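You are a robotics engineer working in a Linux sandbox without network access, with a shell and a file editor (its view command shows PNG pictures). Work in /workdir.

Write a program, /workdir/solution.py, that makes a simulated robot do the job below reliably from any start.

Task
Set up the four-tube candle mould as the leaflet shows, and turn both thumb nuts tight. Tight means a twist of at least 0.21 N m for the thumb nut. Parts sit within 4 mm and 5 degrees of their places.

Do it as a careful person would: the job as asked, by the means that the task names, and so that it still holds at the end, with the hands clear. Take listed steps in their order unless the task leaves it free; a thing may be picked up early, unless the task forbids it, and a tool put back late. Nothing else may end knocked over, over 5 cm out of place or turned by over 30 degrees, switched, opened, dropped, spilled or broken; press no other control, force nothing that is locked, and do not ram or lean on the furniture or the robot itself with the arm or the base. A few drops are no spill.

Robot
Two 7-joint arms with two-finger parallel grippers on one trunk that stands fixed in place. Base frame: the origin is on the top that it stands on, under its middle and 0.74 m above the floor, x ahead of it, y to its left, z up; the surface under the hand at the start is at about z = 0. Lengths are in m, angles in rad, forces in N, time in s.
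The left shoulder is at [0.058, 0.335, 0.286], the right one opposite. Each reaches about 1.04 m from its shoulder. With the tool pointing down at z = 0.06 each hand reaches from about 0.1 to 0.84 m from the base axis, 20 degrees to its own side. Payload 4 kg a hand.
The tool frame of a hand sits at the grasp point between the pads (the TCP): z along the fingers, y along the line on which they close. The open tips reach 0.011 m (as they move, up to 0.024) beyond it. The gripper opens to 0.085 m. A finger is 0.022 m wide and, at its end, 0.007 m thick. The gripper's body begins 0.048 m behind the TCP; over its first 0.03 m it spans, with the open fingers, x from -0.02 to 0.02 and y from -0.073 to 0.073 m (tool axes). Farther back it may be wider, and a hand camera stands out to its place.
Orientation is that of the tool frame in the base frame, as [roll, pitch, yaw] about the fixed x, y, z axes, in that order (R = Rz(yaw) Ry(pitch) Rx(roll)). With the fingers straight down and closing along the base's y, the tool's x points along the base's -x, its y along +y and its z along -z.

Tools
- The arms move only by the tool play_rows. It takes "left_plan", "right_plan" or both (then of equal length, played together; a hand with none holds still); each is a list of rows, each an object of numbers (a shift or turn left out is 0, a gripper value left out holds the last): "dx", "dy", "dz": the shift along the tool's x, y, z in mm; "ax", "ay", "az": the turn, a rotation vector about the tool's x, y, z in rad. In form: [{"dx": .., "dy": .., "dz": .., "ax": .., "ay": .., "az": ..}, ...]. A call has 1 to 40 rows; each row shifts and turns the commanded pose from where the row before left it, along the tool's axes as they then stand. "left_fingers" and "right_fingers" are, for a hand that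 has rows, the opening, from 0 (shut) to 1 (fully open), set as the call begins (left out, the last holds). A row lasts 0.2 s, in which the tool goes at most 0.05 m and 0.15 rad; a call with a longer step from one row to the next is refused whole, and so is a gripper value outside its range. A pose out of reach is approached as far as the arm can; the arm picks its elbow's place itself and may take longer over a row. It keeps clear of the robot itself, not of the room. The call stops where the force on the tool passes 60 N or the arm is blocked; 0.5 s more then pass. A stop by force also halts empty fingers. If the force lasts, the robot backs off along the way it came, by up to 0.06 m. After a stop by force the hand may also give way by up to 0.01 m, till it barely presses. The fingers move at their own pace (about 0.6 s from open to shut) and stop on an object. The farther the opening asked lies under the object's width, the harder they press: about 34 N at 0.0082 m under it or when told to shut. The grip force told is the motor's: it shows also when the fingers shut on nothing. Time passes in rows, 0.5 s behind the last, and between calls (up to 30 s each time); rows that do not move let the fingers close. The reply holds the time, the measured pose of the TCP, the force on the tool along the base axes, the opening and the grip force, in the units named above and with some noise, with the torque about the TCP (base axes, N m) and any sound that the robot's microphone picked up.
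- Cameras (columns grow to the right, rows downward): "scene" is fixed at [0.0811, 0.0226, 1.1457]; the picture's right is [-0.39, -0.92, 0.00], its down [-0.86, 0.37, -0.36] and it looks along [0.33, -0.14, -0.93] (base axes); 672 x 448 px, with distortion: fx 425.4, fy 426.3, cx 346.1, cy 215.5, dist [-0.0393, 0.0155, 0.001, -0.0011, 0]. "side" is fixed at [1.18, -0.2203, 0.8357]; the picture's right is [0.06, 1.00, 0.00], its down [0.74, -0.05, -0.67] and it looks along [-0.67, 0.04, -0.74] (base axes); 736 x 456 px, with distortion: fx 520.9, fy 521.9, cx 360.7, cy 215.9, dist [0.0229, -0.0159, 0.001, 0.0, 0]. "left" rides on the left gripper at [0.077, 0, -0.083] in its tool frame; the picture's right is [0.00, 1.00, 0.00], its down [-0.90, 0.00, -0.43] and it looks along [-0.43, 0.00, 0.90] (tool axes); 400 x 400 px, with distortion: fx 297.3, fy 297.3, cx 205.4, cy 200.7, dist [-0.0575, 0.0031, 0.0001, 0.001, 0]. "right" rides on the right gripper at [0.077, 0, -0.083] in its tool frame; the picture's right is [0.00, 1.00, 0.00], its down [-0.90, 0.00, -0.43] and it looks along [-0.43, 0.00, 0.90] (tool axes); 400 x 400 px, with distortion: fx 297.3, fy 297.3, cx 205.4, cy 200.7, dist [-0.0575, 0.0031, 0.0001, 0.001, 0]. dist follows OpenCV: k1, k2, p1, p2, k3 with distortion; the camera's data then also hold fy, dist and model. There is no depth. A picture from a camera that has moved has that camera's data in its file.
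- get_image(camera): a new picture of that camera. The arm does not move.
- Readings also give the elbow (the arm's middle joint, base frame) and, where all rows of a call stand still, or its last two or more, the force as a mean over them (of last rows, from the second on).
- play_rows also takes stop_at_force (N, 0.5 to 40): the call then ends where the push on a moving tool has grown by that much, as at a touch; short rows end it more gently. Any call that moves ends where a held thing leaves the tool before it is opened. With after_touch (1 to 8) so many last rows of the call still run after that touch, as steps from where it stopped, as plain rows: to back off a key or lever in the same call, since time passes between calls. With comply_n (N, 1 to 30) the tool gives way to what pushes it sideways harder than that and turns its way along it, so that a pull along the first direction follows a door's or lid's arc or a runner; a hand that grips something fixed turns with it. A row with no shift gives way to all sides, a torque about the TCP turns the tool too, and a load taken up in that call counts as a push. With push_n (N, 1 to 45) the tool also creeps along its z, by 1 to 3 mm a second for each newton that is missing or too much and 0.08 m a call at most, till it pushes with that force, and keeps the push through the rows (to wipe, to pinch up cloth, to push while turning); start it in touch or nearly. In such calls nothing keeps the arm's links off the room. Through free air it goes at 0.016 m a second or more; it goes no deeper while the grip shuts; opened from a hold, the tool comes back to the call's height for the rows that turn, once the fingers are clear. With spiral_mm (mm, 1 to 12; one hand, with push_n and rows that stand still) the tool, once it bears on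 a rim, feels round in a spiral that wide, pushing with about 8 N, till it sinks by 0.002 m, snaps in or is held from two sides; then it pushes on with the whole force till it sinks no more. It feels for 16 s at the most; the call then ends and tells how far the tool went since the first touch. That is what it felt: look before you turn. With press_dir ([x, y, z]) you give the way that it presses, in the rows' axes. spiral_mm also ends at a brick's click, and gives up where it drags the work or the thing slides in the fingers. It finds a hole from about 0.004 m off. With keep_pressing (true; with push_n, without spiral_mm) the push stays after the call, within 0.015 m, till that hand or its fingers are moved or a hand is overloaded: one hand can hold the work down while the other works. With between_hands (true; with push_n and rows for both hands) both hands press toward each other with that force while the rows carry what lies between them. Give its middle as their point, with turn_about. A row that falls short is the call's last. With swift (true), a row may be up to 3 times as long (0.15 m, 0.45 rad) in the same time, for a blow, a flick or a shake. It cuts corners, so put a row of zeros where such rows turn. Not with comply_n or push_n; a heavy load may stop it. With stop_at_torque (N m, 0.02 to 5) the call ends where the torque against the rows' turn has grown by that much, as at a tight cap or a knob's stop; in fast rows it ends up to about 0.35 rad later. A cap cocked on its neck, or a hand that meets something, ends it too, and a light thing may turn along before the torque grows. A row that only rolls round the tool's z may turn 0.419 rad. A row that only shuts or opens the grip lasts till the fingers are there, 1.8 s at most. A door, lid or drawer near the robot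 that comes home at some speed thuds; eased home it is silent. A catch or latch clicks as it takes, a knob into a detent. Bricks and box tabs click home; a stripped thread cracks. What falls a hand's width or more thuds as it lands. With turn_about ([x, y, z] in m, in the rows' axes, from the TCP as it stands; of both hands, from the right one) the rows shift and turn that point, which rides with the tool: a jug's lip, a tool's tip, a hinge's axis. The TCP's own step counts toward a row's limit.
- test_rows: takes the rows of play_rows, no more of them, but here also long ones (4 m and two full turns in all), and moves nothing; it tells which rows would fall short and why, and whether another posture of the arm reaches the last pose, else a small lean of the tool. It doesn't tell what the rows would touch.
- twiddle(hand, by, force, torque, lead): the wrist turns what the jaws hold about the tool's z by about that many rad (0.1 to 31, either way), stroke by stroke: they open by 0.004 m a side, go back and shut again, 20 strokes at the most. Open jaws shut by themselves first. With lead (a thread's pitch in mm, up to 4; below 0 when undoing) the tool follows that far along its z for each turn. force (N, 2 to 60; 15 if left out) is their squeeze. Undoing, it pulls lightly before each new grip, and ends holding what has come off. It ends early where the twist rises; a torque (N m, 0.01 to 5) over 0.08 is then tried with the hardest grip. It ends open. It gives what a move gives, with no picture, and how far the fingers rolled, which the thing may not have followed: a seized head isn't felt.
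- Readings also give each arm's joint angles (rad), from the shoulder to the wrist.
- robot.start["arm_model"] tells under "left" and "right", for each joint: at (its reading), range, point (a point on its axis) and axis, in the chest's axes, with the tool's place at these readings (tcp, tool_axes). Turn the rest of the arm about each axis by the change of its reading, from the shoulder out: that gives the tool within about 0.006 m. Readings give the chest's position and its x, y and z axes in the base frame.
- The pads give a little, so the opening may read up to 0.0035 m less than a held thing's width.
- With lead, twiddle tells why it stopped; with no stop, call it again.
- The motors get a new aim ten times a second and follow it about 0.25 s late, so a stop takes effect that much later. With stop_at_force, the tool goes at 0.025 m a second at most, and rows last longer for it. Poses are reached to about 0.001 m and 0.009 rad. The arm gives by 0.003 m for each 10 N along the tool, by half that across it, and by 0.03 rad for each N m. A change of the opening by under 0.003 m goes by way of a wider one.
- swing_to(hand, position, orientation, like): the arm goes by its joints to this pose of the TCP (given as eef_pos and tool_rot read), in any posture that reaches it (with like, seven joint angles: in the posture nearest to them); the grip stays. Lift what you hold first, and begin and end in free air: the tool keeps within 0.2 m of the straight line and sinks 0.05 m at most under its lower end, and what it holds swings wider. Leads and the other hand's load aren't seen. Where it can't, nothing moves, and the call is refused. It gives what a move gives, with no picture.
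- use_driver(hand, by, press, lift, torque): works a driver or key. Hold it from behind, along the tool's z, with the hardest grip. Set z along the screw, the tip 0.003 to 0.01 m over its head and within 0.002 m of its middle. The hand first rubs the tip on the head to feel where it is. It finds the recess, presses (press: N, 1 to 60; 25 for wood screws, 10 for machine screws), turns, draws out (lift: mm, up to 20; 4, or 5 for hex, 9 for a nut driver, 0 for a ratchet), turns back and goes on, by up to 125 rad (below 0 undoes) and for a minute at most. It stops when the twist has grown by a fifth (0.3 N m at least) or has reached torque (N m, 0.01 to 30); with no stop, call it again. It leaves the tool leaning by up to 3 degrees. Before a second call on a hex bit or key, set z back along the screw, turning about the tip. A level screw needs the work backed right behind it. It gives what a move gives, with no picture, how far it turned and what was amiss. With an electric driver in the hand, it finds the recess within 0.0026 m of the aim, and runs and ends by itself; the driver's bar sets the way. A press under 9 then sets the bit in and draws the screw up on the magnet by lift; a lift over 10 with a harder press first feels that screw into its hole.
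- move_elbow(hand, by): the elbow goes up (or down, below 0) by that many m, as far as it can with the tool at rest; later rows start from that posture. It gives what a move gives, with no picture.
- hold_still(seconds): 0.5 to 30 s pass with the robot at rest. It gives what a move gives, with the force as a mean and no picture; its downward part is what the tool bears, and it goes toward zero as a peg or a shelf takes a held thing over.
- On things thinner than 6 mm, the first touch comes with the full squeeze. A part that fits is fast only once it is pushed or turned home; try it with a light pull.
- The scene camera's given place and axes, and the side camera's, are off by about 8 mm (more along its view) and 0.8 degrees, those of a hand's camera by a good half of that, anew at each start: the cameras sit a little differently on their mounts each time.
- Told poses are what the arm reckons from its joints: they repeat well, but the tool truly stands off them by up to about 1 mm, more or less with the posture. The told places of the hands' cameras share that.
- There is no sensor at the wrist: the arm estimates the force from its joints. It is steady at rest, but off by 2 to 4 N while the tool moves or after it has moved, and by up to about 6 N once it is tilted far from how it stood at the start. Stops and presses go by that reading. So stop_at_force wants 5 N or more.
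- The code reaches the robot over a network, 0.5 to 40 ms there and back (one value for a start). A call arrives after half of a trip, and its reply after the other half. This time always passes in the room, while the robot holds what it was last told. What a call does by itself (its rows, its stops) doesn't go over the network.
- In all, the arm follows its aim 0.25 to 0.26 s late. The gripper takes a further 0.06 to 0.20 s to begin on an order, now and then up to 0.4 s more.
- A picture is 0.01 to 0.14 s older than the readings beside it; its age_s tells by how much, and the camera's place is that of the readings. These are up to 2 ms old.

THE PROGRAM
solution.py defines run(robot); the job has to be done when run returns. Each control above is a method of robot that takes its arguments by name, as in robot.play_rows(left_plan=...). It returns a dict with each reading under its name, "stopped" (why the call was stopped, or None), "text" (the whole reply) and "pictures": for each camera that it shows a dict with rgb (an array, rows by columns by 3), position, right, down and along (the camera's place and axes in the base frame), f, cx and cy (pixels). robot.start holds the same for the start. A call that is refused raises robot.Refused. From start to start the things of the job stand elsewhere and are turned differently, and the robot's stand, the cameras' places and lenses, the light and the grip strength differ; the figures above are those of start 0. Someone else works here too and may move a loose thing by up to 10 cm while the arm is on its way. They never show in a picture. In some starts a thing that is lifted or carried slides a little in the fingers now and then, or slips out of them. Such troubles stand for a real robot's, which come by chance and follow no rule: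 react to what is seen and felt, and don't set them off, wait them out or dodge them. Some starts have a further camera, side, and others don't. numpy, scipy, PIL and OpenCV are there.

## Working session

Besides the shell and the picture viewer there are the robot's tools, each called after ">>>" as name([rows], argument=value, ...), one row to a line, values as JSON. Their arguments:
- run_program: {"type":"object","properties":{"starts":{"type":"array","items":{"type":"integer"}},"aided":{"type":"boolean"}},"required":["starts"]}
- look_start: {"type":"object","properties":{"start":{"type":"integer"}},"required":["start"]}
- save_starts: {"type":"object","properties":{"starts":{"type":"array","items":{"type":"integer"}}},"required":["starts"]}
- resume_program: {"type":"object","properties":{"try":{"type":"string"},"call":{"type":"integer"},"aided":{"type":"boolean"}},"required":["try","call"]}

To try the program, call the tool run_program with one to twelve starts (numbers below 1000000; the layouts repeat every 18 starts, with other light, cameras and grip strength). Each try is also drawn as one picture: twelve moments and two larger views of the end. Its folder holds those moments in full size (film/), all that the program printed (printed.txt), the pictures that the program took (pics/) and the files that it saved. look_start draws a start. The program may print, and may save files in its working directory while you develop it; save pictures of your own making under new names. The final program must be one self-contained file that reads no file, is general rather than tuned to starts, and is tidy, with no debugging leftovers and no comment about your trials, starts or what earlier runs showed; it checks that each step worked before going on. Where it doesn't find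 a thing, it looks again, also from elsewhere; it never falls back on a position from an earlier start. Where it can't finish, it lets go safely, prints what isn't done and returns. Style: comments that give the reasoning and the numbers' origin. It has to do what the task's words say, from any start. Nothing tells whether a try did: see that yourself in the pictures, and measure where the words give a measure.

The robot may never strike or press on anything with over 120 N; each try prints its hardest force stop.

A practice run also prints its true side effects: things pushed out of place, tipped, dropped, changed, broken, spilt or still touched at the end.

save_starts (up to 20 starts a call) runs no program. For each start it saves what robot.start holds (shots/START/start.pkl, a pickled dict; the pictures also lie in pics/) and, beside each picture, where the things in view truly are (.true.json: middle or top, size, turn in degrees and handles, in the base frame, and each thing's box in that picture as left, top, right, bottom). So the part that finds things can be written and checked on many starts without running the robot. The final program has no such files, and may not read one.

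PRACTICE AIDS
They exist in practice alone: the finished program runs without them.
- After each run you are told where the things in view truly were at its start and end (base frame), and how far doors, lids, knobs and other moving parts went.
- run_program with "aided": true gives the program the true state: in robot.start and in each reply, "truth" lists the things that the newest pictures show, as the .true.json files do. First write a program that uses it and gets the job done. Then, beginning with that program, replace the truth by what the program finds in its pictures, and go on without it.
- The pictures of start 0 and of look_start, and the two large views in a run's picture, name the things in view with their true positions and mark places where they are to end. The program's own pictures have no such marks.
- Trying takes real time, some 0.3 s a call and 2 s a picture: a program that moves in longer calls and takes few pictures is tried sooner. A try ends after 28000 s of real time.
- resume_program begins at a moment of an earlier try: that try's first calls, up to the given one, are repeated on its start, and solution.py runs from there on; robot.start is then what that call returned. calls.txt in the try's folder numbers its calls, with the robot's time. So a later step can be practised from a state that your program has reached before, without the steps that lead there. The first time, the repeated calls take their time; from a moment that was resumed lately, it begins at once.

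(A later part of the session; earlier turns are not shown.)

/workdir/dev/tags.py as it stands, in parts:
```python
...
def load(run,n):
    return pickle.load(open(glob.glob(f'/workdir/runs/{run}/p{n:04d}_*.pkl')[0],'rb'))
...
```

>>> run_program(starts=[100,101,102,103,104,105,106,107,110,112,113,115], aided=true)

```text
start 100: the program ran to its end; ended at 272 s after 150 calls; force stops 0; side effects: none; picture: runs/012_start100/film.png
truly, at the start (base frame, m): mould base middle [0.406, 0.033, 0.082], turned 35.0 degrees; wick pin middle [0.732, -0.129, 0.083], turned 136.0 degrees; mould tube middle [0.804, -0.198, 0.069], turned 136.0 degrees; wick pin middle [0.687, -0.177, 0.083], turned 136.0 degrees; mould tube middle [0.759, -0.246, 0.069], turned 136.0 degrees; wick pin middle [0.641, -0.224, 0.083], turned 136.0 degrees; mould tube middle [0.713, -0.294, 0.069], turned 136.0 degrees; wick pin middle [0.595, -0.272, 0.083], turned 136.0 degrees; mould tube middle [0.667, -0.341, 0.069], turned 136.0 degrees; top plate middle [0.28, 0.168, 0.03], turned -140.0 degrees; spacer sleeve middle [0.197, 0.228, 0.068], turned 130.0 degrees; spacer sleeve middle [0.143, 0.183, 0.068], turned 130.0 degrees; thumb nut middle [0.22, 0.308, 0.017], turned 79.0 degrees; thumb nut middle [0.156, 0.291, 0.017], turned 68.0 degrees; pan board middle [0.238, 0.218, 0.012], turned 130.0 degrees; stock carton middle [0.077, -0.789, 0.311], turned 136.0 degrees
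truly, at the end (base frame, m): mould base middle [0.406, 0.033, 0.082], turned 35.0 degrees; wick pin middle [0.36, 0.0, 0.081], turned 167.0 degrees; mould tube middle [0.36, 0.0, 0.083], turned 161.0 degrees; wick pin middle [0.39, 0.022, 0.081], turned 170.0 degrees; mould tube middle [0.391, 0.023, 0.083], turned 167.0 degrees; wick pin middle [0.421, 0.043, 0.081], turned 172.0 degrees; mould tube middle [0.639, -0.319, 0.022], turned 110.0 degrees; wick pin middle [0.453, 0.065, 0.081], turned 175.0 degrees; mould tube middle [0.454, 0.066, 0.083], turned 172.0 degrees; top plate middle [0.406, 0.033, 0.145], turned -145.0 degrees; spacer sleeve middle [0.31, -0.036, 0.078], turned -21.0 degrees; spacer sleeve middle [0.503, 0.1, 0.078], turned 32.0 degrees; thumb nut middle [0.22, 0.308, 0.017], turned 79.0 degrees; thumb nut middle [0.156, 0.291, 0.017], turned 68.0 degrees; tube board middle [0.707, -0.242, 0.012], turned 136.0 degrees

start 101: the program ran to its end; ended at 282 s after 163 calls; force stops 0; side effects: none; picture: runs/012_start101/film.png
truly, at the start (base frame, m): mould base middle [0.5, -0.032, 0.082], turned 76.0 degrees; wick pin middle [0.756, -0.13, 0.083], turned 131.0 degrees; mould tube middle [0.822, -0.205, 0.069], turned 131.0 degrees; wick pin middle [0.706, -0.174, 0.083], turned 131.0 degrees; mould tube middle [0.772, -0.249, 0.069], turned 131.0 degrees; wick pin middle [0.657, -0.217, 0.083], turned 131.0 degrees; mould tube middle [0.723, -0.292, 0.069], turned 131.0 degrees; wick pin middle [0.607, -0.261, 0.083], turned 131.0 degrees; mould tube middle [0.673, -0.336, 0.069], turned 131.0 degrees; top plate middle [0.311, 0.177, 0.03], turned -135.0 degrees; spacer sleeve middle [0.223, 0.23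, 0.068], turned 135.0 degrees; spacer sleeve middle [0.173, 0.18, 0.068], turned 135.0 degrees; thumb nut middle [0.189, 0.389, 0.008], turned -29.0 degrees; thumb nut middle [0.498, 0.18, 0.008], turned 143.0 degrees; pan board middle [0.265, 0.223, 0.012], turned 135.0 degrees; stock carton middle [0.077, -0.789, 0.311], turned 136.0 degrees
truly, at the end (base frame, m): mould base middle [0.5, -0.032, 0.082], turned 76.0 degrees; wick pin middle [0.486, -0.087, 0.081], turned 142.0 degrees; mould tube middle [0.486, -0.087, 0.083], turned -162.0 degrees; wick pin middle [0.495, -0.05, 0.081], turned 150.0 degrees; mould tube middle [0.496, -0.05, 0.083], turned -152.0 degrees; wick pin middle [0.504, -0.013, 0.081], turned 156.0 degrees; mould tube middle [0.722, -0.292, 0.069], turned 138.0 degrees; wick pin middle [0.514, 0.023, 0.081], turned 162.0 degrees; mould tube middle [0.672, -0.336, 0.069], turned 138.0 degrees; top plate middle [0.5, -0.032, 0.145], turned 76.0 degrees; spacer sleeve middle [0.471, -0.146, 0.078], turned -15.0 degrees; spacer sleeve middle [0.528, 0.082, 0.078], turned 29.0 degrees; thumb nut middle [0.189, 0.389, 0.008], turned -29.0 degrees; thumb nut middle [0.529, 0.083, 0.157], turned 134.0 degrees; tube board middle [0.721, -0.24, 0.012], turned 131.0 degrees

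start 102: the program ran to its end; ended at 306 s after 176 calls; force stops 0; side effects: none; picture: runs/012_start102/film.png
truly, at the start (base frame, m): mould base middle [0.488, 0.0, 0.082], turned -137.0 degrees; wick pin middle [0.707, -0.12, 0.083], turned 148.0 degrees; mould tube middle [0.792, -0.173, 0.069], turned 148.0 degrees; wick pin middle [0.672, -0.177, 0.083], turned 148.0 degrees; mould tube middle [0.757, -0.229, 0.069], turned 148.0 degrees; wick pin middle [0.637, -0.233, 0.083], turned 148.0 degrees; mould tube middle [0.722, -0.285, 0.069], turned 148.0 degrees; wick pin middle [0.602, -0.289, 0.083], turned 148.0 degrees; mould tube middle [0.687, -0.341, 0.069], turned 148.0 degrees; top plate middle [0.311, 0.187, 0.03], turned -130.0 degrees; spacer sleeve middle [0.219, 0.232, 0.068], turned 140.0 degrees; spacer sleeve middle [0.173, 0.179, 0.068], turned 140.0 degrees; thumb nut middle [0.131, 0.084, 0.008], turned -90.0 degrees; thumb nut middle [0.35, 0.068, 0.008], turned -44.0 degrees; stock carton middle [0.077, -0.789, 0.311], turned 136.0 degrees; pan board middle [0.261, 0.229, 0.012], turned 140.0 degrees
truly, at the end (base frame, m): mould base middle [0.488, 0.0, 0.082], turned -137.0 degrees; wick pin middle [0.529, 0.039, 0.081], turned 169.0 degrees; mould tube middle [0.53, 0.039, 0.083], turned 179.0 degrees; wick pin middle [0.502, 0.013, 0.081], turned 172.0 degrees; mould tube middle [0.502, 0.012, 0.083], turned -178.0 degrees; wick pin middle [0.474, -0.013, 0.081], turned 176.0 degrees; mould tube middle [0.475, -0.014, 0.083], turned -173.0 degrees; wick pin middle [0.446, -0.038, 0.081], turned 179.0 degrees; mould tube middle [0.446, -0.038, 0.083], turned -168.0 degrees; top plate middle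 [0.488, 0.0, 0.145], turned -137.0 degrees; spacer sleeve middle [0.573, 0.081, 0.078], turned 13.0 degrees; spacer sleeve middle [0.402, -0.08, 0.078], turned 15.0 degrees; thumb nut middle [0.574, 0.081, 0.157], turned -42.0 degrees; thumb nut middle [0.402, -0.081, 0.157], turned -52.0 degrees; tube board middle [0.706, -0.236, 0.012], turned 148.0 degrees

start 103: the program crashed; ended at 36 s after 22 calls; force stops 0; side effects: mould pin is still touched; picture: runs/012_start103/film.png
truly, at the start (base frame, m): mould base middle [0.479, 0.008, 0.082], turned 111.0 degrees; wick pin middle [0.768, -0.155, 0.083], turned 136.0 degrees; mould tube middle [0.839, -0.225, 0.069], turned 136.0 degrees; wick pin middle [0.722, -0.202, 0.083], turned 136.0 degrees; mould tube middle [0.794, -0.272, 0.069], turned 136.0 degrees; wick pin middle [0.676, -0.25, 0.083], turned 136.0 degrees; mould tube middle [0.748, -0.319, 0.069], turned 136.0 degrees; wick pin middle [0.63, -0.297, 0.083], turned 136.0 degrees; mould tube middle [0.702, -0.367, 0.069], turned 136.0 degrees; top plate middle [0.31, 0.197, 0.03], turned -137.0 degrees; spacer sleeve middle [0.223, 0.253, 0.068], turned 133.0 degrees; spacer sleeve middle [0.172, 0.204, 0.068], turned 133.0 degrees; thumb nut middle [0.121, 0.041, 0.008], turned -24.0 degrees; thumb nut middle [0.278, 0.407, 0.017], turned 95.0 degrees; mould leaflet middle [0.27, -0.206, 0.133], turned 134.0 degrees; pan board middle [0.265, 0.244, 0.012], turned 133.0 degrees
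truly, at the end (base frame, m): mould base middle [0.479, 0.008, 0.082], turned 111.0 degrees; wick pin middle [0.776, -0.143, 0.083], turned 134.0 degrees; mould tube middle [0.846, -0.215, 0.069], turned 134.0 degrees; wick pin middle [0.726, -0.194, 0.256], turned 138.0 degrees; mould tube middle [0.799, -0.261, 0.069], turned 134.0 degrees; wick pin middle [0.682, -0.236, 0.083], turned 134.0 degrees; mould tube middle [0.752, -0.307, 0.069], turned 134.0 degrees; wick pin middle [0.635, -0.282, 0.083], turned 135.0 degrees; mould tube middle [0.704, -0.353, 0.069], turned 134.0 degrees; top plate middle [0.31, 0.197, 0.03], turned -137.0 degrees; spacer sleeve middle [0.223, 0.253, 0.068], turned 133.0 degrees; spacer sleeve middle [0.172, 0.204, 0.068], turned 133.0 degrees; thumb nut middle [0.121, 0.041, 0.008], turned -24.0 degrees; thumb nut middle [0.278, 0.407, 0.017], turned 95.0 degrees; tube board middle [0.747, -0.255, 0.012], turned 134.0 degrees
Traceback (most recent call last):
  File "solution.py", line 256, in run
    try: _run(_Spy(robot))
         ~~~~^^^^^^^^^^^^^
  File "solution.py", line 212, in run
    carry(R,name,t['centre'],g,*par,(.2,.3,.4,.5),free(R,ctr),free(R,g) if 'pin' in name else row(R))
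    ~~~~~^^^^^^^^^^^^^^^^^^^^^^^^^^^^^^^^^^^^^^^^^^^^^^^^^^^^^^^^^^^^^^^^^^^^^^^^^^^^^^^^^^^^^^^^^^^^
  File "solution.py", line 197, in carry
    if a.swing(at(goal(),zc),B):
       ~~~~~~~^^^^^^^^^^^^^^^^^
  File "solution.py", line 132, in swing
    self.read(self.robot.swing_to(hand=self.name, position=pos.tolist(), like=q.tolist(),
              ~~~~~~~~~~~~~~~~~~~^^^^^^^^^^^^^^^^^^^^^^^^^^^^^^^^^^^^^^^^^^^^^^^^^^^^^^^^
  File "solution.py", line 236, in call
    try: r=getattr(s._r,name)(**kw)
           ~~~~~~~~~~~~~~~~~~^^^^^^
Refused: it found no way there; nothing moved

start 104: the program ran to its end; ended at 332 s after 164 calls; force stops 0; side effects: none; picture: runs/012_start104/film.png
truly, at the start (base frame, m): mould base middle [0.448, -0.02, 0.082], turned 117.0 degrees; wick pin middle [0.741, -0.111, 0.083], turned 144.0 degrees; mould tube middle [0.822, -0.17, 0.069], turned 144.0 degrees; wick pin middle [0.703, -0.165, 0.083], turned 144.0 degrees; mould tube middle [0.784, -0.223, 0.069], turned 144.0 degrees; wick pin middle [0.664, -0.219, 0.083], turned 144.0 degrees; mould tube middle [0.745, -0.277, 0.069], turned 144.0 degrees; wick pin middle [0.625, -0.272, 0.083], turned 144.0 degrees; mould tube middle [0.707, -0.331, 0.069], turned 144.0 degrees; top plate middle [0.308, 0.207, 0.03], turned -139.0 degrees; spacer sleeve middle [0.224, 0.266, 0.068], turned 131.0 degrees; spacer sleeve middle [0.171, 0.221, 0.068], turned 131.0 degrees; thumb nut middle [0.626, 0.02, 0.008], turned -58.0 degrees; thumb nut middle [0.206, 0.309, 0.017], turned 6.0 degrees; mould leaflet middle [0.264, -0.225, 0.133], turned 141.0 degrees; pan board middle [0.266, 0.256, 0.012], turned 131.0 degrees
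truly, at the end (base frame, m): mould base middle [0.448, -0.02, 0.082], turned 117.0 degrees; wick pin middle [0.474, -0.071, 0.081], turned 160.0 degrees; mould tube middle [0.474, -0.071, 0.083], turned -110.0 degrees; wick pin middle [0.457, -0.037, 0.081], turned 166.0 degrees; mould tube middle [0.457, -0.037, 0.083], turned -107.0 degrees; wick pin middle [0.44, -0.003, 0.081], turned 175.0 degrees; mould tube middle [0.44, -0.003, 0.083], turned -104.0 degrees; wick pin middle [0.422, 0.03, 0.081], turned -176.0 degrees; mould tube middle [0.422, 0.03, 0.083], turned -107.0 degrees; top plate middle [0.448, -0.02, 0.145], turned 117.0 degrees; spacer sleeve middle [0.501, -0.125, 0.078], turned -25.0 degrees; spacer sleeve middle [0.396, 0.085, 0.078], turned 3.0 degrees; thumb nut middle [0.501, -0.126, 0.157], turned -75.0 degrees; thumb nut middle [0.206, 0.309, 0.017], turned 6.0 degrees; tube board middle [0.732, -0.227, 0.012], turned 144.0 degrees

start 105: the program ran to its end; ended at 299 s after 162 calls; force stops 0; side effects: none; picture: runs/012_start105/film.png
truly, at the start (base frame, m): mould base middle [0.435, -0.01, 0.082], turned -34.0 degrees; wick pin middle [0.717, -0.123, 0.083], turned 148.0 degrees; mould tube middle [0.802, -0.176, 0.069], turned 148.0 degrees; wick pin middle [0.683, -0.179, 0.083], turned 148.0 degrees; mould tube middle [0.767, -0.232, 0.069], turned 148.0 degrees; wick pin middle [0.648, -0.235, 0.083], turned 148.0 degrees; mould tube middle [0.733, -0.288, 0.069], turned 148.0 degrees; wick pin middle [0.613, -0.291, 0.083], turned 148.0 degrees; mould tube middle [0.698, -0.344, 0.069], turned 148.0 degrees; top plate middle [0.279, 0.176, 0.03], turned -138.0 degrees; spacer sleeve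 middle [0.193, 0.233, 0.068], turned 132.0 degrees; spacer sleeve middle [0.142, 0.185, 0.068], turned 132.0 degrees; thumb nut middle [0.473, 0.169, 0.008], turned 20.0 degrees; thumb nut middle [0.281, 0.416, 0.008], turned 52.0 degrees; mould leaflet middle [0.249, -0.194, 0.133], turned 138.0 degrees; tube board middle [0.716, -0.239, 0.012], turned 148.0 degrees
truly, at the end (base frame, m): mould base middle [0.435, -0.01, 0.082], turned -34.0 degrees; wick pin middle [0.388, 0.022, 0.081], turned 178.0 degrees; mould tube middle [0.387, 0.022, 0.083], turned 103.0 degrees; wick pin middle [0.419, 0.001, 0.081], turned 177.0 degrees; mould tube middle [0.42, 0.001, 0.083], turned 104.0 degrees; wick pin middle [0.451, -0.021, 0.081], turned 177.0 degrees; mould tube middle [0.451, -0.021, 0.083], turned 111.0 degrees; wick pin middle [0.612, -0.291, 0.083], turned 142.0 degrees; mould tube middle [0.482, -0.042, 0.079], turned 116.0 degrees; top plate middle [0.435, -0.01, 0.145], turned 146.0 degrees; spacer sleeve middle [0.337, 0.056, 0.078], turned -12.0 degrees; spacer sleeve middle [0.533, -0.077, 0.078], turned 21.0 degrees; thumb nut middle [0.338, 0.056, 0.157], turned -3.0 degrees; thumb nut middle [0.281, 0.416, 0.008], turned 52.0 degrees; tube board middle [0.716, -0.239, 0.012], turned 148.0 degrees

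start 106: the program ran to its end; ended at 292 s after 163 calls; force stops 0; side effects: none; picture: runs/012_start106/film.png
truly, at the start (base frame, m): mould base middle [0.518, -0.025, 0.082], turned 165.0 degrees; wick pin middle [0.781, -0.154, 0.083], turned 133.0 degrees; mould tube middle [0.848, -0.228, 0.069], turned 133.0 degrees; wick pin middle [0.732, -0.199, 0.083], turned 133.0 degrees; mould tube middle [0.8, -0.272, 0.069], turned 133.0 degrees; wick pin middle [0.684, -0.243, 0.083], turned 133.0 degrees; mould tube middle [0.751, -0.317, 0.069], turned 133.0 degrees; wick pin middle [0.635, -0.288, 0.083], turned 133.0 degrees; mould tube middle [0.703, -0.362, 0.069], turned 133.0 degrees; top plate middle [0.313, 0.202, 0.03], turned -139.0 degrees; spacer sleeve middle [0.228, 0.26, 0.068], turned 131.0 degrees; spacer sleeve middle [0.175, 0.214, 0.068], turned 131.0 degrees; thumb nut middle [0.19, 0.331, 0.017], turned -90.0 degrees; thumb nut middle [0.463, 0.197, 0.008], turned 121.0 degrees; stock carton middle [0.077, -0.789, 0.311], turned 136.0 degrees; pan board middle [0.27, 0.251, 0.012], turned 131.0 degrees
truly, at the end (base frame, m): mould base middle [0.518, -0.025, 0.082], turned 165.0 degrees; wick pin middle [0.574, -0.04, 0.081], turned 148.0 degrees; mould tube middle [0.574, -0.039, 0.083], turned 110.0 degrees; wick pin middle [0.537, -0.03, 0.081], turned 154.0 degrees; mould tube middle [0.537, -0.03, 0.083], turned 113.0 degrees; wick pin middle [0.501, -0.02, 0.081], turned 161.0 degrees; mould tube middle [0.5, -0.02, 0.083], turned 117.0 degrees; wick pin middle [0.463, -0.01, 0.081], turned 169.0 degrees; mould tube middle [0.463, -0.01, 0.083], turned 120.0 degrees; top plate middle [0.519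, -0.025, 0.145], turned 165.0 degrees; spacer sleeve middle [0.632, -0.056, 0.078], turned -12.0 degrees; spacer sleeve middle [0.404, 0.005, 0.078], turned 1.0 degrees; thumb nut middle [0.19, 0.331, 0.017], turned -90.0 degrees; thumb nut middle [0.405, 0.006, 0.157], turned 95.0 degrees; tube board middle [0.748, -0.265, 0.012], turned 133.0 degrees

start 107: the program ran to its end; ended at 311 s after 164 calls; force stops 0; side effects: none; picture: runs/012_start107/film.png
truly, at the start (base frame, m): mould base middle [0.478, 0.0, 0.082], turned 15.0 degrees; wick pin middle [0.748, -0.136, 0.083], turned 128.0 degrees; mould tube middle [0.81, -0.215, 0.069], turned 128.0 degrees; wick pin middle [0.696, -0.177, 0.083], turned 128.0 degrees; mould tube middle [0.758, -0.256, 0.069], turned 128.0 degrees; wick pin middle [0.644, -0.218, 0.083], turned 128.0 degrees; mould tube middle [0.706, -0.296, 0.069], turned 128.0 degrees; wick pin middle [0.592, -0.258, 0.083], turned 128.0 degrees; mould tube middle [0.654, -0.337, 0.069], turned 128.0 degrees; top plate middle [0.315, 0.165, 0.03], turned -131.0 degrees; spacer sleeve middle [0.223, 0.212, 0.068], turned 139.0 degrees; spacer sleeve middle [0.177, 0.159, 0.068], turned 139.0 degrees; thumb nut middle [0.359, 0.355, 0.008], turned 11.0 degrees; thumb nut middle [0.094, 0.187, 0.017], turned -48.0 degrees; mould leaflet middle [0.318, -0.242, 0.133], turned 134.0 degrees; tube board middle [0.707, -0.245, 0.012], turned 128.0 degrees
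truly, at the end (base frame, m): mould base middle [0.478, 0.0, 0.082], turned 15.0 degrees; wick pin middle [0.423, -0.015, 0.081], turned 151.0 degrees; mould tube middle [0.423, -0.015, 0.083], turned 134.0 degrees; wick pin middle [0.46, -0.005, 0.081], turned 153.0 degrees; mould tube middle [0.46, -0.005, 0.083], turned 150.0 degrees; wick pin middle [0.496, 0.006, 0.081], turned 148.0 degrees; mould tube middle [0.705, -0.296, 0.069], turned 148.0 degrees; wick pin middle [0.533, 0.015, 0.081], turned 156.0 degrees; mould tube middle [0.533, 0.015, 0.083], turned 146.0 degrees; top plate middle [0.479, 0.001, 0.145], turned -165.0 degrees; spacer sleeve middle [0.364, -0.03, 0.078], turned -7.0 degrees; spacer sleeve middle [0.592, 0.031, 0.078], turned 36.0 degrees; thumb nut middle [0.364, -0.031, 0.157], turned -42.0 degrees; thumb nut middle [0.094, 0.188, 0.017], turned -48.0 degrees; tube board middle [0.707, -0.245, 0.012], turned 128.0 degrees; mould leaflet middle [0.318, -0.242, 0.133], turned 134.0 degrees

start 110: the program ran to its end; ended at 344 s after 178 calls; force stops 0; side effects: none; picture: runs/012_start110/film.png
truly, at the start (base frame, m): mould base middle [0.447, 0.003, 0.082], turned -136.0 degrees; wick pin middle [0.771, -0.138, 0.083], turned 135.0 degrees; mould tube middle [0.842, -0.208, 0.069], turned 135.0 degrees; wick pin middle [0.724, -0.184, 0.083], turned 135.0 degrees; mould tube middle [0.795, -0.255, 0.069], turned 135.0 degrees; wick pin middle [0.678, -0.231, 0.083], turned 135.0 degrees; mould tube middle [0.748, -0.302, 0.069], turned 135.0 degrees; wick pin middle [0.631, -0.278, 0.083], turned 135.0 degrees; mould tube middle [0.702, -0.348, 0.069], turned 135.0 degrees; top plate middle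 [0.297, 0.191, 0.03], turned -133.0 degrees; spacer sleeve middle [0.207, 0.241, 0.068], turned 137.0 degrees; spacer sleeve middle [0.159, 0.19, 0.068], turned 137.0 degrees; thumb nut middle [0.252, 0.021, 0.008], turned 173.0 degrees; thumb nut middle [0.499, 0.194, 0.008], turned -3.0 degrees; pan board middle [0.25, 0.236, 0.012], turned 137.0 degrees; mould leaflet middle [0.215, -0.18, 0.133], turned 133.0 degrees
truly, at the end (base frame, m): mould base middle [0.447, 0.002, 0.082], turned -136.0 degrees; wick pin middle [0.488, 0.042, 0.081], turned 158.0 degrees; mould tube middle [0.489, 0.043, 0.083], turned 175.0 degrees; wick pin middle [0.461, 0.016, 0.081], turned 177.0 degrees; mould tube middle [0.461, 0.016, 0.083], turned 174.0 degrees; wick pin middle [0.433, -0.011, 0.081], turned 169.0 degrees; mould tube middle [0.754, -0.208, 0.023], turned -178.0 degrees; wick pin middle [0.566, -0.222, 0.013], turned -3.0 degrees; mould tube middle [0.406, -0.036, 0.079], turned -179.0 degrees; top plate middle [0.448, 0.003, 0.145], turned -136.0 degrees; spacer sleeve middle [0.533, 0.084, 0.078], turned -5.0 degrees; spacer sleeve middle [0.362, -0.079, 0.078], turned 15.0 degrees; thumb nut middle [0.289, -0.046, 0.008], turned 103.0 degrees; thumb nut middle [0.362, -0.079, 0.157], turned -39.0 degrees; tube board middle [0.743, -0.25, 0.012], turned 135.0 degrees

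start 112: the program ran to its end; ended at 293 s after 150 calls; force stops 0; side effects: none; picture: runs/012_start112/film.png
truly, at the start (base frame, m): mould base middle [0.402, -0.057, 0.082], turned -41.0 degrees; wick pin middle [0.76, -0.132, 0.083], turned 137.0 degrees; mould tube middle [0.833, -0.2, 0.069], turned 137.0 degrees; wick pin middle [0.715, -0.18, 0.083], turned 137.0 degrees; mould tube middle [0.788, -0.248, 0.069], turned 137.0 degrees; wick pin middle [0.67, -0.228, 0.083], turned 137.0 degrees; mould tube middle [0.743, -0.296, 0.069], turned 137.0 degrees; wick pin middle [0.625, -0.277, 0.083], turned 137.0 degrees; mould tube middle [0.698, -0.345, 0.069], turned 137.0 degrees; top plate middle [0.332, 0.189, 0.03], turned -134.0 degrees; spacer sleeve middle [0.243, 0.24, 0.068], turned 136.0 degrees; spacer sleeve middle [0.194, 0.19, 0.068], turned 136.0 degrees; thumb nut middle [0.252, 0.362, 0.017], turned -144.0 degrees; thumb nut middle [0.233, 0.17, 0.017], turned -56.0 degrees; mould leaflet middle [0.225, -0.174, 0.133], turned 145.0 degrees; tube board middle [0.736, -0.245, 0.012], turned 137.0 degrees
truly, at the end (base frame, m): mould base middle [0.402, -0.057, 0.082], turned -41.0 degrees; wick pin middle [0.359, -0.019, 0.081], turned 167.0 degrees; mould tube middle [0.359, -0.02, 0.083], turned 87.0 degrees; wick pin middle [0.388, -0.044, 0.081], turned 166.0 degrees; mould tube middle [0.388, -0.044, 0.083], turned 90.0 degrees; wick pin middle [0.416, -0.069, 0.081], turned 167.0 degrees; mould tube middle [0.416, -0.069, 0.083], turned 93.0 degrees; wick pin middle [0.445, -0.094, 0.081], turned 164.0 degrees; mould tube middle [0.445, -0.094, 0.083], turned 97.0 degrees; top plate middle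 [0.402, -0.057, 0.148], turned 139.0 degrees; spacer sleeve middle [0.313, 0.021, 0.078], turned -21.0 degrees; spacer sleeve middle [0.491, -0.134, 0.078], turned 4.0 degrees; thumb nut middle [0.252, 0.362, 0.017], turned -144.0 degrees; thumb nut middle [0.233, 0.17, 0.017], turned -56.0 degrees; tube board middle [0.736, -0.245, 0.012], turned 137.0 degrees

start 113: the program ran to its end; ended at 313 s after 164 calls; force stops 0; side effects: none; picture: runs/012_start113/film.png
truly, at the start (base frame, m): mould base middle [0.475, -0.006, 0.082], turned 89.0 degrees; wick pin middle [0.73, -0.1, 0.083], turned 140.0 degrees; mould tube middle [0.807, -0.164, 0.069], turned 140.0 degrees; wick pin middle [0.688, -0.151, 0.083], turned 140.0 degrees; mould tube middle [0.765, -0.215, 0.069], turned 140.0 degrees; wick pin middle [0.646, -0.202, 0.083], turned 140.0 degrees; mould tube middle [0.722, -0.266, 0.069], turned 140.0 degrees; wick pin middle [0.603, -0.252, 0.083], turned 140.0 degrees; mould tube middle [0.68, -0.316, 0.069], turned 140.0 degrees; top plate middle [0.307, 0.146, 0.03], turned -135.0 degrees; spacer sleeve middle [0.219, 0.199, 0.068], turned 135.0 degrees; spacer sleeve middle [0.17, 0.15, 0.068], turned 135.0 degrees; thumb nut middle [0.244, 0.329, 0.017], turned 99.0 degrees; thumb nut middle [0.296, 0.076, 0.017], turned -4.0 degrees; stock carton middle [0.077, -0.789, 0.311], turned 136.0 degrees; pan board middle [0.262, 0.192, 0.012], turned 135.0 degrees
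truly, at the end (base frame, m): mould base middle [0.475, -0.006, 0.082], turned 89.0 degrees; wick pin middle [0.474, -0.063, 0.081], turned 154.0 degrees; mould tube middle [0.474, -0.063, 0.083], turned -140.0 degrees; wick pin middle [0.475, -0.025, 0.081], turned 161.0 degrees; mould tube middle [0.475, -0.026, 0.083], turned -140.0 degrees; wick pin middle [0.475, 0.013, 0.081], turned 169.0 degrees; mould tube middle [0.475, 0.012, 0.083], turned -136.0 degrees; wick pin middle [0.476, 0.051, 0.081], turned 174.0 degrees; mould tube middle [0.476, 0.051, 0.083], turned -132.0 degrees; top plate middle [0.475, -0.007, 0.145], turned 89.0 degrees; spacer sleeve middle [0.473, -0.124, 0.078], turned -5.0 degrees; spacer sleeve middle [0.476, 0.112, 0.078], turned 75.0 degrees; thumb nut middle [0.244, 0.329, 0.017], turned 99.0 degrees; thumb nut middle [0.477, 0.112, 0.157], turned 18.0 degrees; tube board middle [0.713, -0.215, 0.012], turned 140.0 degrees

start 115: the program ran to its end; ended at 303 s after 150 calls; force stops 0; side effects: none; picture: runs/012_start115/film.png
truly, at the start (base frame, m): mould base middle [0.427, -0.09, 0.082], turned -54.0 degrees; wick pin middle [0.74, -0.136, 0.083], turned 145.0 degrees; mould tube middle [0.822, -0.194, 0.069], turned 145.0 degrees; wick pin middle [0.702, -0.19, 0.083], turned 145.0 degrees; mould tube middle [0.784, -0.248, 0.069], turned 145.0 degrees; wick pin middle [0.664, -0.244, 0.083], turned 145.0 degrees; mould tube middle [0.746, -0.302, 0.069], turned 145.0 degrees; wick pin middle [0.626, -0.298, 0.083], turned 145.0 degrees; mould tube middle [0.708, -0.356, 0.069], turned 145.0 degrees; top plate middle [0.311, 0.213, 0.03], turned -128.0 degrees; spacer sleeve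 middle [0.217, 0.255, 0.068], turned 142.0 degrees; spacer sleeve middle [0.173, 0.2, 0.068], turned 142.0 degrees; thumb nut middle [0.174, 0.316, 0.017], turned 106.0 degrees; thumb nut middle [0.32, 0.06, 0.008], turned 86.0 degrees; stock carton middle [0.077, -0.789, 0.311], turned 136.0 degrees; pan board middle [0.26, 0.253, 0.012], turned 142.0 degrees
truly, at the end (base frame, m): mould base middle [0.427, -0.09, 0.082], turned -54.0 degrees; wick pin middle [0.394, -0.044, 0.081], turned 171.0 degrees; mould tube middle [0.394, -0.044, 0.083], turned 81.0 degrees; wick pin middle [0.416, -0.075, 0.081], turned 169.0 degrees; mould tube middle [0.415, -0.074, 0.083], turned 84.0 degrees; wick pin middle [0.438, -0.106, 0.081], turned 168.0 degrees; mould tube middle [0.437, -0.106, 0.083], turned 89.0 degrees; wick pin middle [0.461, -0.136, 0.081], turned 166.0 degrees; mould tube middle [0.461, -0.136, 0.083], turned 93.0 degrees; top plate middle [0.428, -0.09, 0.145], turned 126.0 degrees; spacer sleeve middle [0.357, 0.005, 0.078], turned -12.0 degrees; spacer sleeve middle [0.496, -0.187, 0.078], turned 10.0 degrees; thumb nut middle [0.174, 0.316, 0.017], turned 106.0 degrees; thumb nut middle [0.32, 0.06, 0.008], turned 86.0 degrees; tube board middle [0.732, -0.252, 0.012], turned 145.0 degrees
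```

```bash
cd /workdir; grep -E 'SKIP|GONE|MOVED|LOST|REFUSED|rim' runs/012*/log.txt | grep -v 'SKIP thumb' | cut -c6-200; python3 dev/ev.py 012 | cut -c1-170
```

```text
012_start100/log.txt:LOST mould tube
012_start101/log.txt:LOST mould tube
012_start101/log.txt:LOST mould tube
012_start103/log.txt:LOST wick pin
012_start103/log.txt:#22 swing_to REFUSED it found no way there; nothing moved
012_start105/log.txt:LOST wick pin
012_start107/log.txt:LOST mould tube
012_start110/log.txt:LOST wick pin
012_start110/log.txt:LOST mould tube
012_start110/log.txt:LOST thumb nut
012_start100 150
012_start101 163
012_start102 176
   116 slide spacer sleeve [1.3 1.4 1.4] tilt 0 z 0.2948
   158 play_rows moved top plate [0.489, 0.0, 0.151] [-1.  0. -6.] -137.0 -137.0 0 L [0.5738, 0.0817, 0.175] R [0.5801, -0.4503, 0.3604]
012_start103 21
   21 slide wick pin [-0.4  0.8  0. ] tilt 9 z 0.3146
012_start104 164
   100 slide mould tube [-0.8 -1.6 25.5] tilt 2 z 0.1619
   104 slide mould tube [0.9 1.7 1.1] tilt 1 z 0.1648
   106 slide mould tube [ 2.   0.5 -5. ] tilt 1 z 0.1565
012_start105 162
012_start106 163
   158 play_rows moved top plate [0.519, -0.025, 0.148] [ 0.  0. -3.] 165.0 165.0 0 L [0.4052, 0.0057, 0.1751] R [0.5795, -0.4501, 0.3602]
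012_start107 164
   41 slide wick pin [ 0.5 -0.4 -0.5] tilt 2 z 0.1403
   75 slide mould tube [-1.3 -0.5 25.9] tilt 2 z 0.1614
   81 slide mould tube [ 1.2  2.7 -4.6] tilt 3 z 0.1566
   82 play_rows moved mould tube [0.461, -0.002, 0.083] [-1. -3.  0.] 150.0 150.0 0 L [0.3202, 0.5502, 0.3598] R [0.4555, -0.0013, 0.1566]
   90 play_rows moved mould tube [0.705, -0.296, 0.109] [  0.   0. -40.] 128.0 148.0 0 L [0.3202, 0.5502, 0.3598] R [0.7057, -0.2963, 0.3009]
   159 play_rows moved top plate [0.479, 0.0, 0.148] [ 0.  1. -3.] -165.0 -165.0 0 L [0.3645, -0.0309, 0.1749] R [0.5799, -0.4501, 0.3598]
012_start110 178
   13 play_rows moved wick pin [0.488, 0.042, 0.255] [   2.    1. -174.] 161.0 158.0 2 L [0.3199, 0.5501, 0.3603] R [0.4908, 0.0439, 0.1768]
   17 play_rows moved wick pin [0.494, 0.041, 0.082] [-6.  1. -1.] 158.0 158.0 0 L [0.32, 0.5501, 0.3601] R [0.4931, 0.0437, 0.2156]
   91 swing_to moved mould tube [0.748, -0.302, 0.248] [   6.   94. -225.] 135.0 -178.0 90 L [0.3197, 0.5503, 0.3602] R [0.644, -0.1266, 0.3165]
   116 slide spacer sleeve [-4.   0.8 12.5] tilt 1 z 0.1546
   121 slide wick pin [-31.8  56.9  36.5] tilt 0 z 0.1848
   121 play_rows moved spacer sleeve [0.532, 0.085, 0.217] [   1.   -1. -139.] -4.0 -5.0 0 L [0.5324, 0.0838, 0.1848] R [0.5796, -0.4494, 0.3597]
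   122 slide wick pin [-1.3  1.1 -2. ] tilt 0 z 0.1845
   149 play_rows moved top plate [0.448, 0.003, 0.148] [ 0.  0. -3.] -136.0 -136.0 0 L [0.4467, 0.0033, 0.1539] R [0.5796, -0.4494, 0.3597]
   157 play_rows moved thumb nut [0.252, 0.02, 0.048] [ 37. -66. -40.] 172.0 103.0 0 L [0.2521, 0.0212, 0.2206] R [0.5796, -0.4494, 0.3597]
012_start112 150
012_start113 164
   141 slide top plate [-0.2 -0.1  2.6] tilt 0 z 0.2255
   155 slide thumb nut [ 0.5 -0.7  4.5] tilt 0 z 0.2194
012_start115 150
```

```bash
cd /workdir; for s in 100 101 103 105 107 110; do echo == $s; grep -v -E 'PIC|TAG' runs/012_start$s/log.txt | grep -B2 LOST | sed 's/  */ /g; s/ q \[[^]]*\]//; s/ M \[[^]]*\]//; s/ r \[[^]]*\]//' | grep -v '^--' | cut -c1-250; done; echo; dev/lg 012_start110 | sed -n '8,18p' | sed 's/ r \[[^]]*\]//'; dev/lg 012_start104 | grep -E '^#(9[89]|10[0-7]) ' | sed 's/ r \[[^]]*\]//'
```

```text
== 100
#88 [147] play_ r {'n': 5} p [ 713. -294.1 300. ] F [ 1.3 0.5 -1.9] g 0.0 13.2 heard: thud
#89 [148] swing r {} p [ 710.2 -282.4 300.1] F [ 1.2 2.7 -1.7] g 0.0 27.4 stopped (right hand): the held thing left the tool; the commanded pose is now the measured one
LOST mould tube
== 101
#88 [143] play_ r {'n': 5} p [ 722.7 -292.3 300. ] F [-0.5 0.4 -1.7] g 0.0 19.6 heard: thud
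#89 [144] swing r {} p [ 722.8 -292.4 300.2] F [-2.1 1.3 -1.9] g 0.0 19.4 stopped (right hand): the held thing left the tool; the commanded pose is now the measured one
LOST mould tube
#101 [158] play_ r {'n': 5} p [ 673.4 -336.7 300.2] F [-2.1 0.3 -1.2] g 16.0 0.1 heard: thud
#102 [159] swing r {} p [ 671.6 -326.4 299.3] F [-1. -0.6 -1.6] g 0.0 18.9 stopped (right hand): the held thing left the tool; the commanded pose is now the measured one
LOST mould tube
== 103
#8 [18] play_ r {'right_fingers': 0.0, 'n': 3} p [ 387.7 -246.1 372.9] F [-1.5 1.4 0.1] g 0.0 17.1 hardest press of base, trunk or arm so far: 64 N
#9 [20] play_ r {'n': 15} p [ 387.6 -243.4 370.5] F [-1. 0.6 0.5] g 0.0 17.4 the right forearm leant on something, up to 51 N hardest press of base, trunk or arm so far: 64 N stopped in row 1 (right hand): the arm was blocked (forearm on something ou
LOST wick pin
== 105
#48 [80] play_ r {'n': 2} p [ 612.8 -291.3 183.5] F [ 0.7 -1.1 -0.5] g 0.0 15.0
#49 [82] play_ r {'n': 5} p [ 614. -290.6 226.5] F [ 0.5 -2.1 0.3] g 0.0 25.9 stopped in row 3 (right hand): the held thing left the tool; the commanded pose is now the measured one
LOST wick pin
== 107
#89 [165] play_ r {'n': 2} p [ 705.1 -296.3 162.2] F [ 1.7 0.2 -0.3] g 27.2 22.9
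#90 [167] play_ r {'n': 5} p [ 705.7 -296.3 300.9] F [0.1 0.2 0.3] g 0.0 18.8 stopped in row 5 (right hand): the held thing left the tool; the commanded pose is now the measured one
LOST mould tube
== 110
#51 [116] play_ r {'n': 5} p [ 631. -277.8 316. ] F [ 0.5 -1.3 0.1] g 0.0 24.3 heard: thud
#52 [117] swing r {} p [ 629.5 -273.6 314.4] F [ 1.4 1.7 -0.2] g 0.0 24.3 stopped (right hand): the held thing left the tool; the commanded pose is now the measured one
LOST wick pin
#90 [173] play_ r {'n': 5} p [ 747.6 -301.9 300.3] F [0.7 0.1 0.2] g 26.8 29.8
#91 [175] swing r {} p [ 644. -126.6 316.5] F [-1.2 3.9 2.3] g 0.0 23.4 heard: thud stopped (right hand): the held thing left the tool; the commanded pose is now the measured one
LOST mould tube
#156 [310] play_ l {'n': 2} p [252. 21.1 66.5] F [ 0.1 -0.9 0.9] g 29.6 29.9
#157 [312] play_ l {'n': 6} p [252.1 21.2 220.6] F [-2. 0.7 0.7] g 0.0 23.3 heard: thud stopped in row 6 (left hand): the held thing left the tool; the commanded pose is now the measured one
LOST thumb nut

#8 [22] r {f: 0.0, n: 3} p [ 770.7 -138. 142.3] F [ 1.2 -0.2 -0.2] g 3.1 24.5
#9 [23] r {n: 2} p [ 771.1 -137.6 183.4] F [-0.3 0.1 -0.4] g 3.1 24.7
#10 [24] r {n: 5} p [ 723.6 -150.8 314.2] F [-0.2 1.3 1.1] g 3.1 24.7
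#11 [27] swing r {} p [487.4 42.9 315.1] F [ 0.5 -0.3 0.2] g 3.1 25.2 q [ 0.98 0.5 0.46 1.23 -0.25 1.27 0.18]
#12 [28] r {n: 1} p [487.9 42.8 314.8] F [ 0.1 -0.2 0.7] g 3.1 24.8
#13 [29] r {n: 6} p [490.8 43.9 176.8] F [-1.1 -0.8 22.8] g 0.0 20.2 heard: thud
#14 [30] r {stop_at_force: 9, n: 6} p [493.6 45.3 177.4] F [-0.2 -2. 4.2] g 0.0 21.3 STOP3 touch
#15 [47] r {push_n: 8, spiral_mm: 4, n: 3} p [494.6 45.1 177.3] F [-1.8 -0.7 10.8] g 0.0 19.9 the right tool went since the first touch: [0.001, 0.0002, -0.0002]
#16 [50] r {f: 0.141, n: 3} p [494.7 45.3 178.1] F [-1.5 -0.1 3.1] g 12.0 0.0
#17 [50] r {n: 2} p [493.1 43.7 215.6] F [ 1.1 -1.3 1.1] g 12.0 0.1
#18 [53] swing r {} p [ 723.6 -184.5 229.8] F [0.2 1. 0.7] g 12.0 0.1 q [ 0.4 0.83 0.49 0.91 -0.4 1.27 0.21]
#98 [176] r {n: 3} p [ 706.2 -331.6 121.5] F [ 0.9 0.5 -0.9] g 50.0 0.1
#99 [178] r {f: 0.0, n: 3} p [ 706.5 -330.4 121.8] F [ 1. 0.2 -0.5] g 27.3 24.6
#100 [180] r {n: 2} p [ 707.1 -330.9 161.9] F [-0.1 0.7 -0.4] g 26.5 24.7
#101 [181] r {n: 5} p [ 706.4 -331.3 299.2] F [ 0.7 0.1 -3. ] g 26.5 25.0
#102 [186] swing r {} p [421.7 31.2 299.5] F [-0.4 -0.5 -0.8] g 26.5 24.7 q [ 0.92 0.47 0.42 1.31 -0.39 1.39 1.57]
#103 [186] r {n: 1} p [425.4 25.4 299.9] F [-1. 0.7 -1.7] g 26.5 25.0
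#104 [188] r {n: 5} p [425.1 25.7 164.8] F [-0.4 0.2 -1.3] g 26.5 24.2
#105 [189] r {stop_at_force: 9, n: 7} p [426.1 26.2 161.3] F [ 1.3 0.1 -2.5] g 26.5 24.9 STOP4 touch
#106 [206] r {push_n: 8, spiral_mm: 4, n: 3} p [425.9 22.4 156.5] F [-1.3 0.9 8.5] g 26.5 24.4 the right tool went since the first touch: [0.0002, -0.0031, -0.0047]
#107 [208] r {f: 0.453, n: 3} p [425.5 22.2 156.4] F [-1.2 0.5 -0.1] g 38.9 0.1
```

```bash
cd /workdir; grep PIC runs/012_start{100,110}/log.txt | tr '\n' ' ' | sed 's/runs.012_//g; s/.log.txt//g'; grep -v -E 'PIC|TAG' runs/012_start103/log.txt | sed 's/  */ /g; s/ M \[[^]]*\]//' | sed -n '1,4p' | cut -c1-420; python3 - <<'EOF'
import pickle
C=pickle.load(open('/workdir/runs/012_start103/calls.pkl','rb'))
print(C[0][2].keys())
EOF
python3 - <<'EOF'
import pickle,numpy as np
for s in range(18):
    S=pickle.load(open(f'/workdir/shots/{s}/start.pkl','rb'));print(s,np.round(S['right_eef_pos'],2),np.round(S['right_joint angles'],1),np.round(S['left_eef_pos'],2),np.round(S['left_joint angles'],1))
EOF
```

```text
start100:#3 PIC scene start100:#90 PIC right start100:#92 PIC right start100:#94 PIC scene start100:#150 PIC scene start110:#3 PIC scene start110:#53 PIC right start110:#55 PIC right start110:#57 PIC scene start110:#92 PIC right start110:#94 PIC right start110:#96 PIC scene start110:#158 PIC left start110:#160 PIC left start110:#162 PIC scene start110:#178 PIC scene #1 [2] swing r {} p [ 385.9 -258.8 366.2] r [3.114 0.035 2.939] F [0.3 1.2 0.6] g 85.1 0.0 q [ 2.05 -0.47 1.29 1.68 0.47 1.56 2.16] the right upper arm leant on something, up to 53 N hardest press of base, trunk or arm so far: 49 N stopped (right hand): the arm was blocked (upper arm on something outside); the commanded pose is now the measured one
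#2 [9] swing l {} p [319.5 550.7 359.3] r [-3.14 0.003 0.602] F [0.3 0.3 0. ] g 85.1 0.1 q [-0.65 0.07 0.07 1.62 -0. 1.46 0.11] the right upper arm leant on something, up to 19 N hardest press of base, trunk or arm so far: 49 N
#4 [11] swing r {} p [ 388.1 -253.1 378.4] r [3.098 0.05 2.868] F [-0.3 0.7 -0.7] g 85.1 0.0 q [ 2.06 -0.49 1.25 1.65 0.49 1.59 2.05] the right upper arm leant on something, up to 44 N hardest press of base, trunk or arm so far: 57 N stopped (right hand): the arm was blocked (forearm on something outside); the commanded pose is now the measured one
#5 [13] play_ r {'right_fingers': 0.294, 'n': 1} p [ 388.1 -253.1 378.3] r [3.098 0.05 2.87 ] F [-0.4 0.5 -0.7] g 25.5 0.0 hardest press of base, trunk or arm so far: 57 N
dict_keys(['stopped', 'text', 'clock', 'left_eef_pos', 'left_tool_rot', 'left_ft_force', 'left_moment', 'left_finger_gap', 'left_grasp_force', 'left_joint angles', 'left_elbow', 'right_eef_pos', 'right_tool_rot', 'right_ft_force', 'right_moment', 'right_finger_gap', 'right_grasp_force', 'right_joint angles', 'right_elbow', 'the right upper arm leant on something, up to 53 N', 'chest position', 'chest axes', 'hardest press of base, trunk or arm so far', 'stops so far', 'stopped (right hand)', 'truth'])
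0 [ 0.4  -0.66  0.33] [-0.6  0.4  0.3  1.3 -0.1  1.5 -2.3] [0.5  0.21 0.29] [-0.3  0.5 -0.9  1.4  0.4  1.4  2.5]
1 [ 0.47 -0.27  0.32] [-0.6  0.5 -1.1  1.5  0.4  1.5  2.6] [0.44 0.15 0.3 ] [-0.   0.3 -0.7  1.5  0.2  1.3  2.5]
2 [ 0.47 -0.28  0.3 ] [-0.6  0.4 -1.   1.6  0.4  1.4  2.7] [0.45 0.11 0.31] [ 0.1  0.4 -0.6  1.4  0.2  1.4  2.4]
3 [ 0.51 -0.2   0.26] [-0.2  0.5 -0.8  1.5  0.4  1.3  2.5] [0.49 0.23 0.33] [-0.3  0.4 -0.8  1.4  0.3  1.5  2.6]
4 [ 0.4  -0.66  0.33] [-0.5  0.4  0.4  1.3 -0.1  1.5 -2.2] [0.44 0.14 0.31] [-0.   0.3 -0.7  1.5  0.2  1.4  2.5]
5 [ 0.48 -0.25  0.29] [-0.4  0.4 -0.9  1.5  0.3  1.3  2.6] [0.4  0.22 0.32] [-0.7  0.4 -1.3  1.7  0.3  1.4  2.5]
6 [ 0.39 -0.67  0.34] [-0.6  0.4  0.4  1.3 -0.1  1.5 -2.2] [0.43 0.16 0.31] [-0.1  0.3 -0.8  1.6  0.2  1.3  2.5]
7 [ 0.39 -0.67  0.29] [-0.6  0.4  0.3  1.4 -0.1  1.4 -2.2] [0.44 0.14 0.34] [ 0.   0.3 -0.6  1.4  0.2  1.5  2.5]
8 [ 0.41 -0.2   0.33] [-0.4  0.3 -1.   1.6  0.3  1.4  2.5] [0.43 0.16 0.28] [-0.1  0.3 -0.7  1.6  0.2  1.3  2.5]
9 [ 0.55 -0.39  0.26] [ 0.5  0.6  1.1  1.4 -0.6  1.4 -2.5] [0.43 0.16 0.25] [-0.1  0.4 -0.7  1.7  0.3  1.2  2.5]
10 [ 0.43 -0.16  0.35] [-0.1  0.3 -0.7  1.4  0.2  1.5  2.5] [0.43 0.16 0.29] [-0.1  0.3 -0.7  1.6  0.2  1.3  2.5]
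11 [ 0.41 -0.65  0.29] [-0.5  0.4  0.4  1.4 -0.2  1.3 -2.3] [0.48 0.26 0.3 ] [-0.6  0.7 -1.4  1.5  0.7  1.5  2.3]
12 [ 0.51 -0.3   0.28] [-0.6  0.6 -1.1  1.5  0.5  1.4  2.6] [0.43 0.17 0.35] [-0.   0.3 -0.6  1.5  0.1  1.5  2.6]
13 [ 0.46 -0.29  0.26] [-0.6  0.4 -1.   1.7  0.4  1.2  2.6] [0.44 0.14 0.26] [-0.   0.4 -0.7  1.6  0.2  1.2  2.4]
14 [ 0.49 -0.24  0.28] [-0.5  0.6 -1.1  1.5  0.5  1.4  2.4] [0.44 0.13 0.31] [ 0.1  0.4 -0.6  1.5  0.2  1.4  2.5]
15 [ 0.39 -0.67  0.36] [-0.6  0.4  0.4  1.2 -0.1  1.6 -2.2] [0.44 0.14 0.28] [ 0.   0.4 -0.6  1.6  0.2  1.3  2.5]
16 [ 0.4  -0.66  0.33] [-0.5  0.4  0.4  1.3 -0.1  1.5 -2.2] [0.43 0.17 0.3 ] [-0.1  0.3 -0.6  1.6  0.2  1.3  2.6]
17 [ 0.41 -0.65  0.33] [-0.5  0.4  0.4  1.3 -0.1  1.5 -2.3] [0.5  0.21 0.29] [-0.3  0.5 -0.9  1.4  0.4  1.4  2.5]
```

>>> save_starts(starts=[103,120,121,122,123,124,125,126,127,128,129,130,131,132,133,134,135,136,137,139])

```text
shots/103: start.pkl, pics/000_scene.true.json, pics/000_right.true.json, pics/000_left.true.json, pics/000_side.true.json
shots/120: start.pkl, pics/000_scene.true.json, pics/000_right.true.json, pics/000_left.true.json, pics/000_side.true.json
shots/121: start.pkl, pics/000_scene.true.json, pics/000_right.true.json, pics/000_left.true.json, pics/000_side.true.json
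shots/122: start.pkl, pics/000_scene.true.json, pics/000_right.true.json, pics/000_left.true.json, pics/000_side.true.json
shots/123: start.pkl, pics/000_scene.true.json, pics/000_right.true.json, pics/000_left.true.json, pics/000_side.true.json
shots/124: start.pkl, pics/000_scene.true.json, pics/000_right.true.json, pics/000_left.true.json, pics/000_side.true.json
shots/125: start.pkl, pics/000_scene.true.json, pics/000_right.true.json, pics/000_left.true.json, pics/000_side.true.json
shots/126: start.pkl, pics/000_scene.true.json, pics/000_right.true.json, pics/000_left.true.json, pics/000_side.true.json
shots/127: start.pkl, pics/000_scene.true.json, pics/000_right.true.json, pics/000_left.true.json, pics/000_side.true.json
shots/128: start.pkl, pics/000_scene.true.json, pics/000_right.true.json, pics/000_left.true.json, pics/000_side.true.json
shots/129: start.pkl, pics/000_scene.true.json, pics/000_right.true.json, pics/000_left.true.json, pics/000_side.true.json
shots/130: start.pkl, pics/000_scene.true.json, pics/000_right.true.json, pics/000_left.true.json, pics/000_side.true.json
shots/131: start.pkl, pics/000_scene.true.json, pics/000_right.true.json, pics/000_left.true.json, pics/000_side.true.json
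shots/132: start.pkl, pics/000_scene.true.json, pics/000_right.true.json, pics/000_left.true.json, pics/000_side.true.json
shots/133: start.pkl, pics/000_scene.true.json, pics/000_right.true.json, pics/000_left.true.json, pics/000_side.true.json
shots/134: start.pkl, pics/000_scene.true.json, pics/000_right.true.json, pics/000_left.true.json, pics/000_side.true.json
shots/135: start.pkl, pics/000_scene.true.json, pics/000_right.true.json, pics/000_left.true.json, pics/000_side.true.json
shots/136: start.pkl, pics/000_scene.true.json, pics/000_right.true.json, pics/000_left.true.json, pics/000_side.true.json
shots/137: start.pkl, pics/000_scene.true.json, pics/000_right.true.json, pics/000_left.true.json, pics/000_side.true.json
shots/139: start.pkl, pics/000_scene.true.json, pics/000_right.true.json, pics/000_left.true.json, pics/000_side.true.json
```

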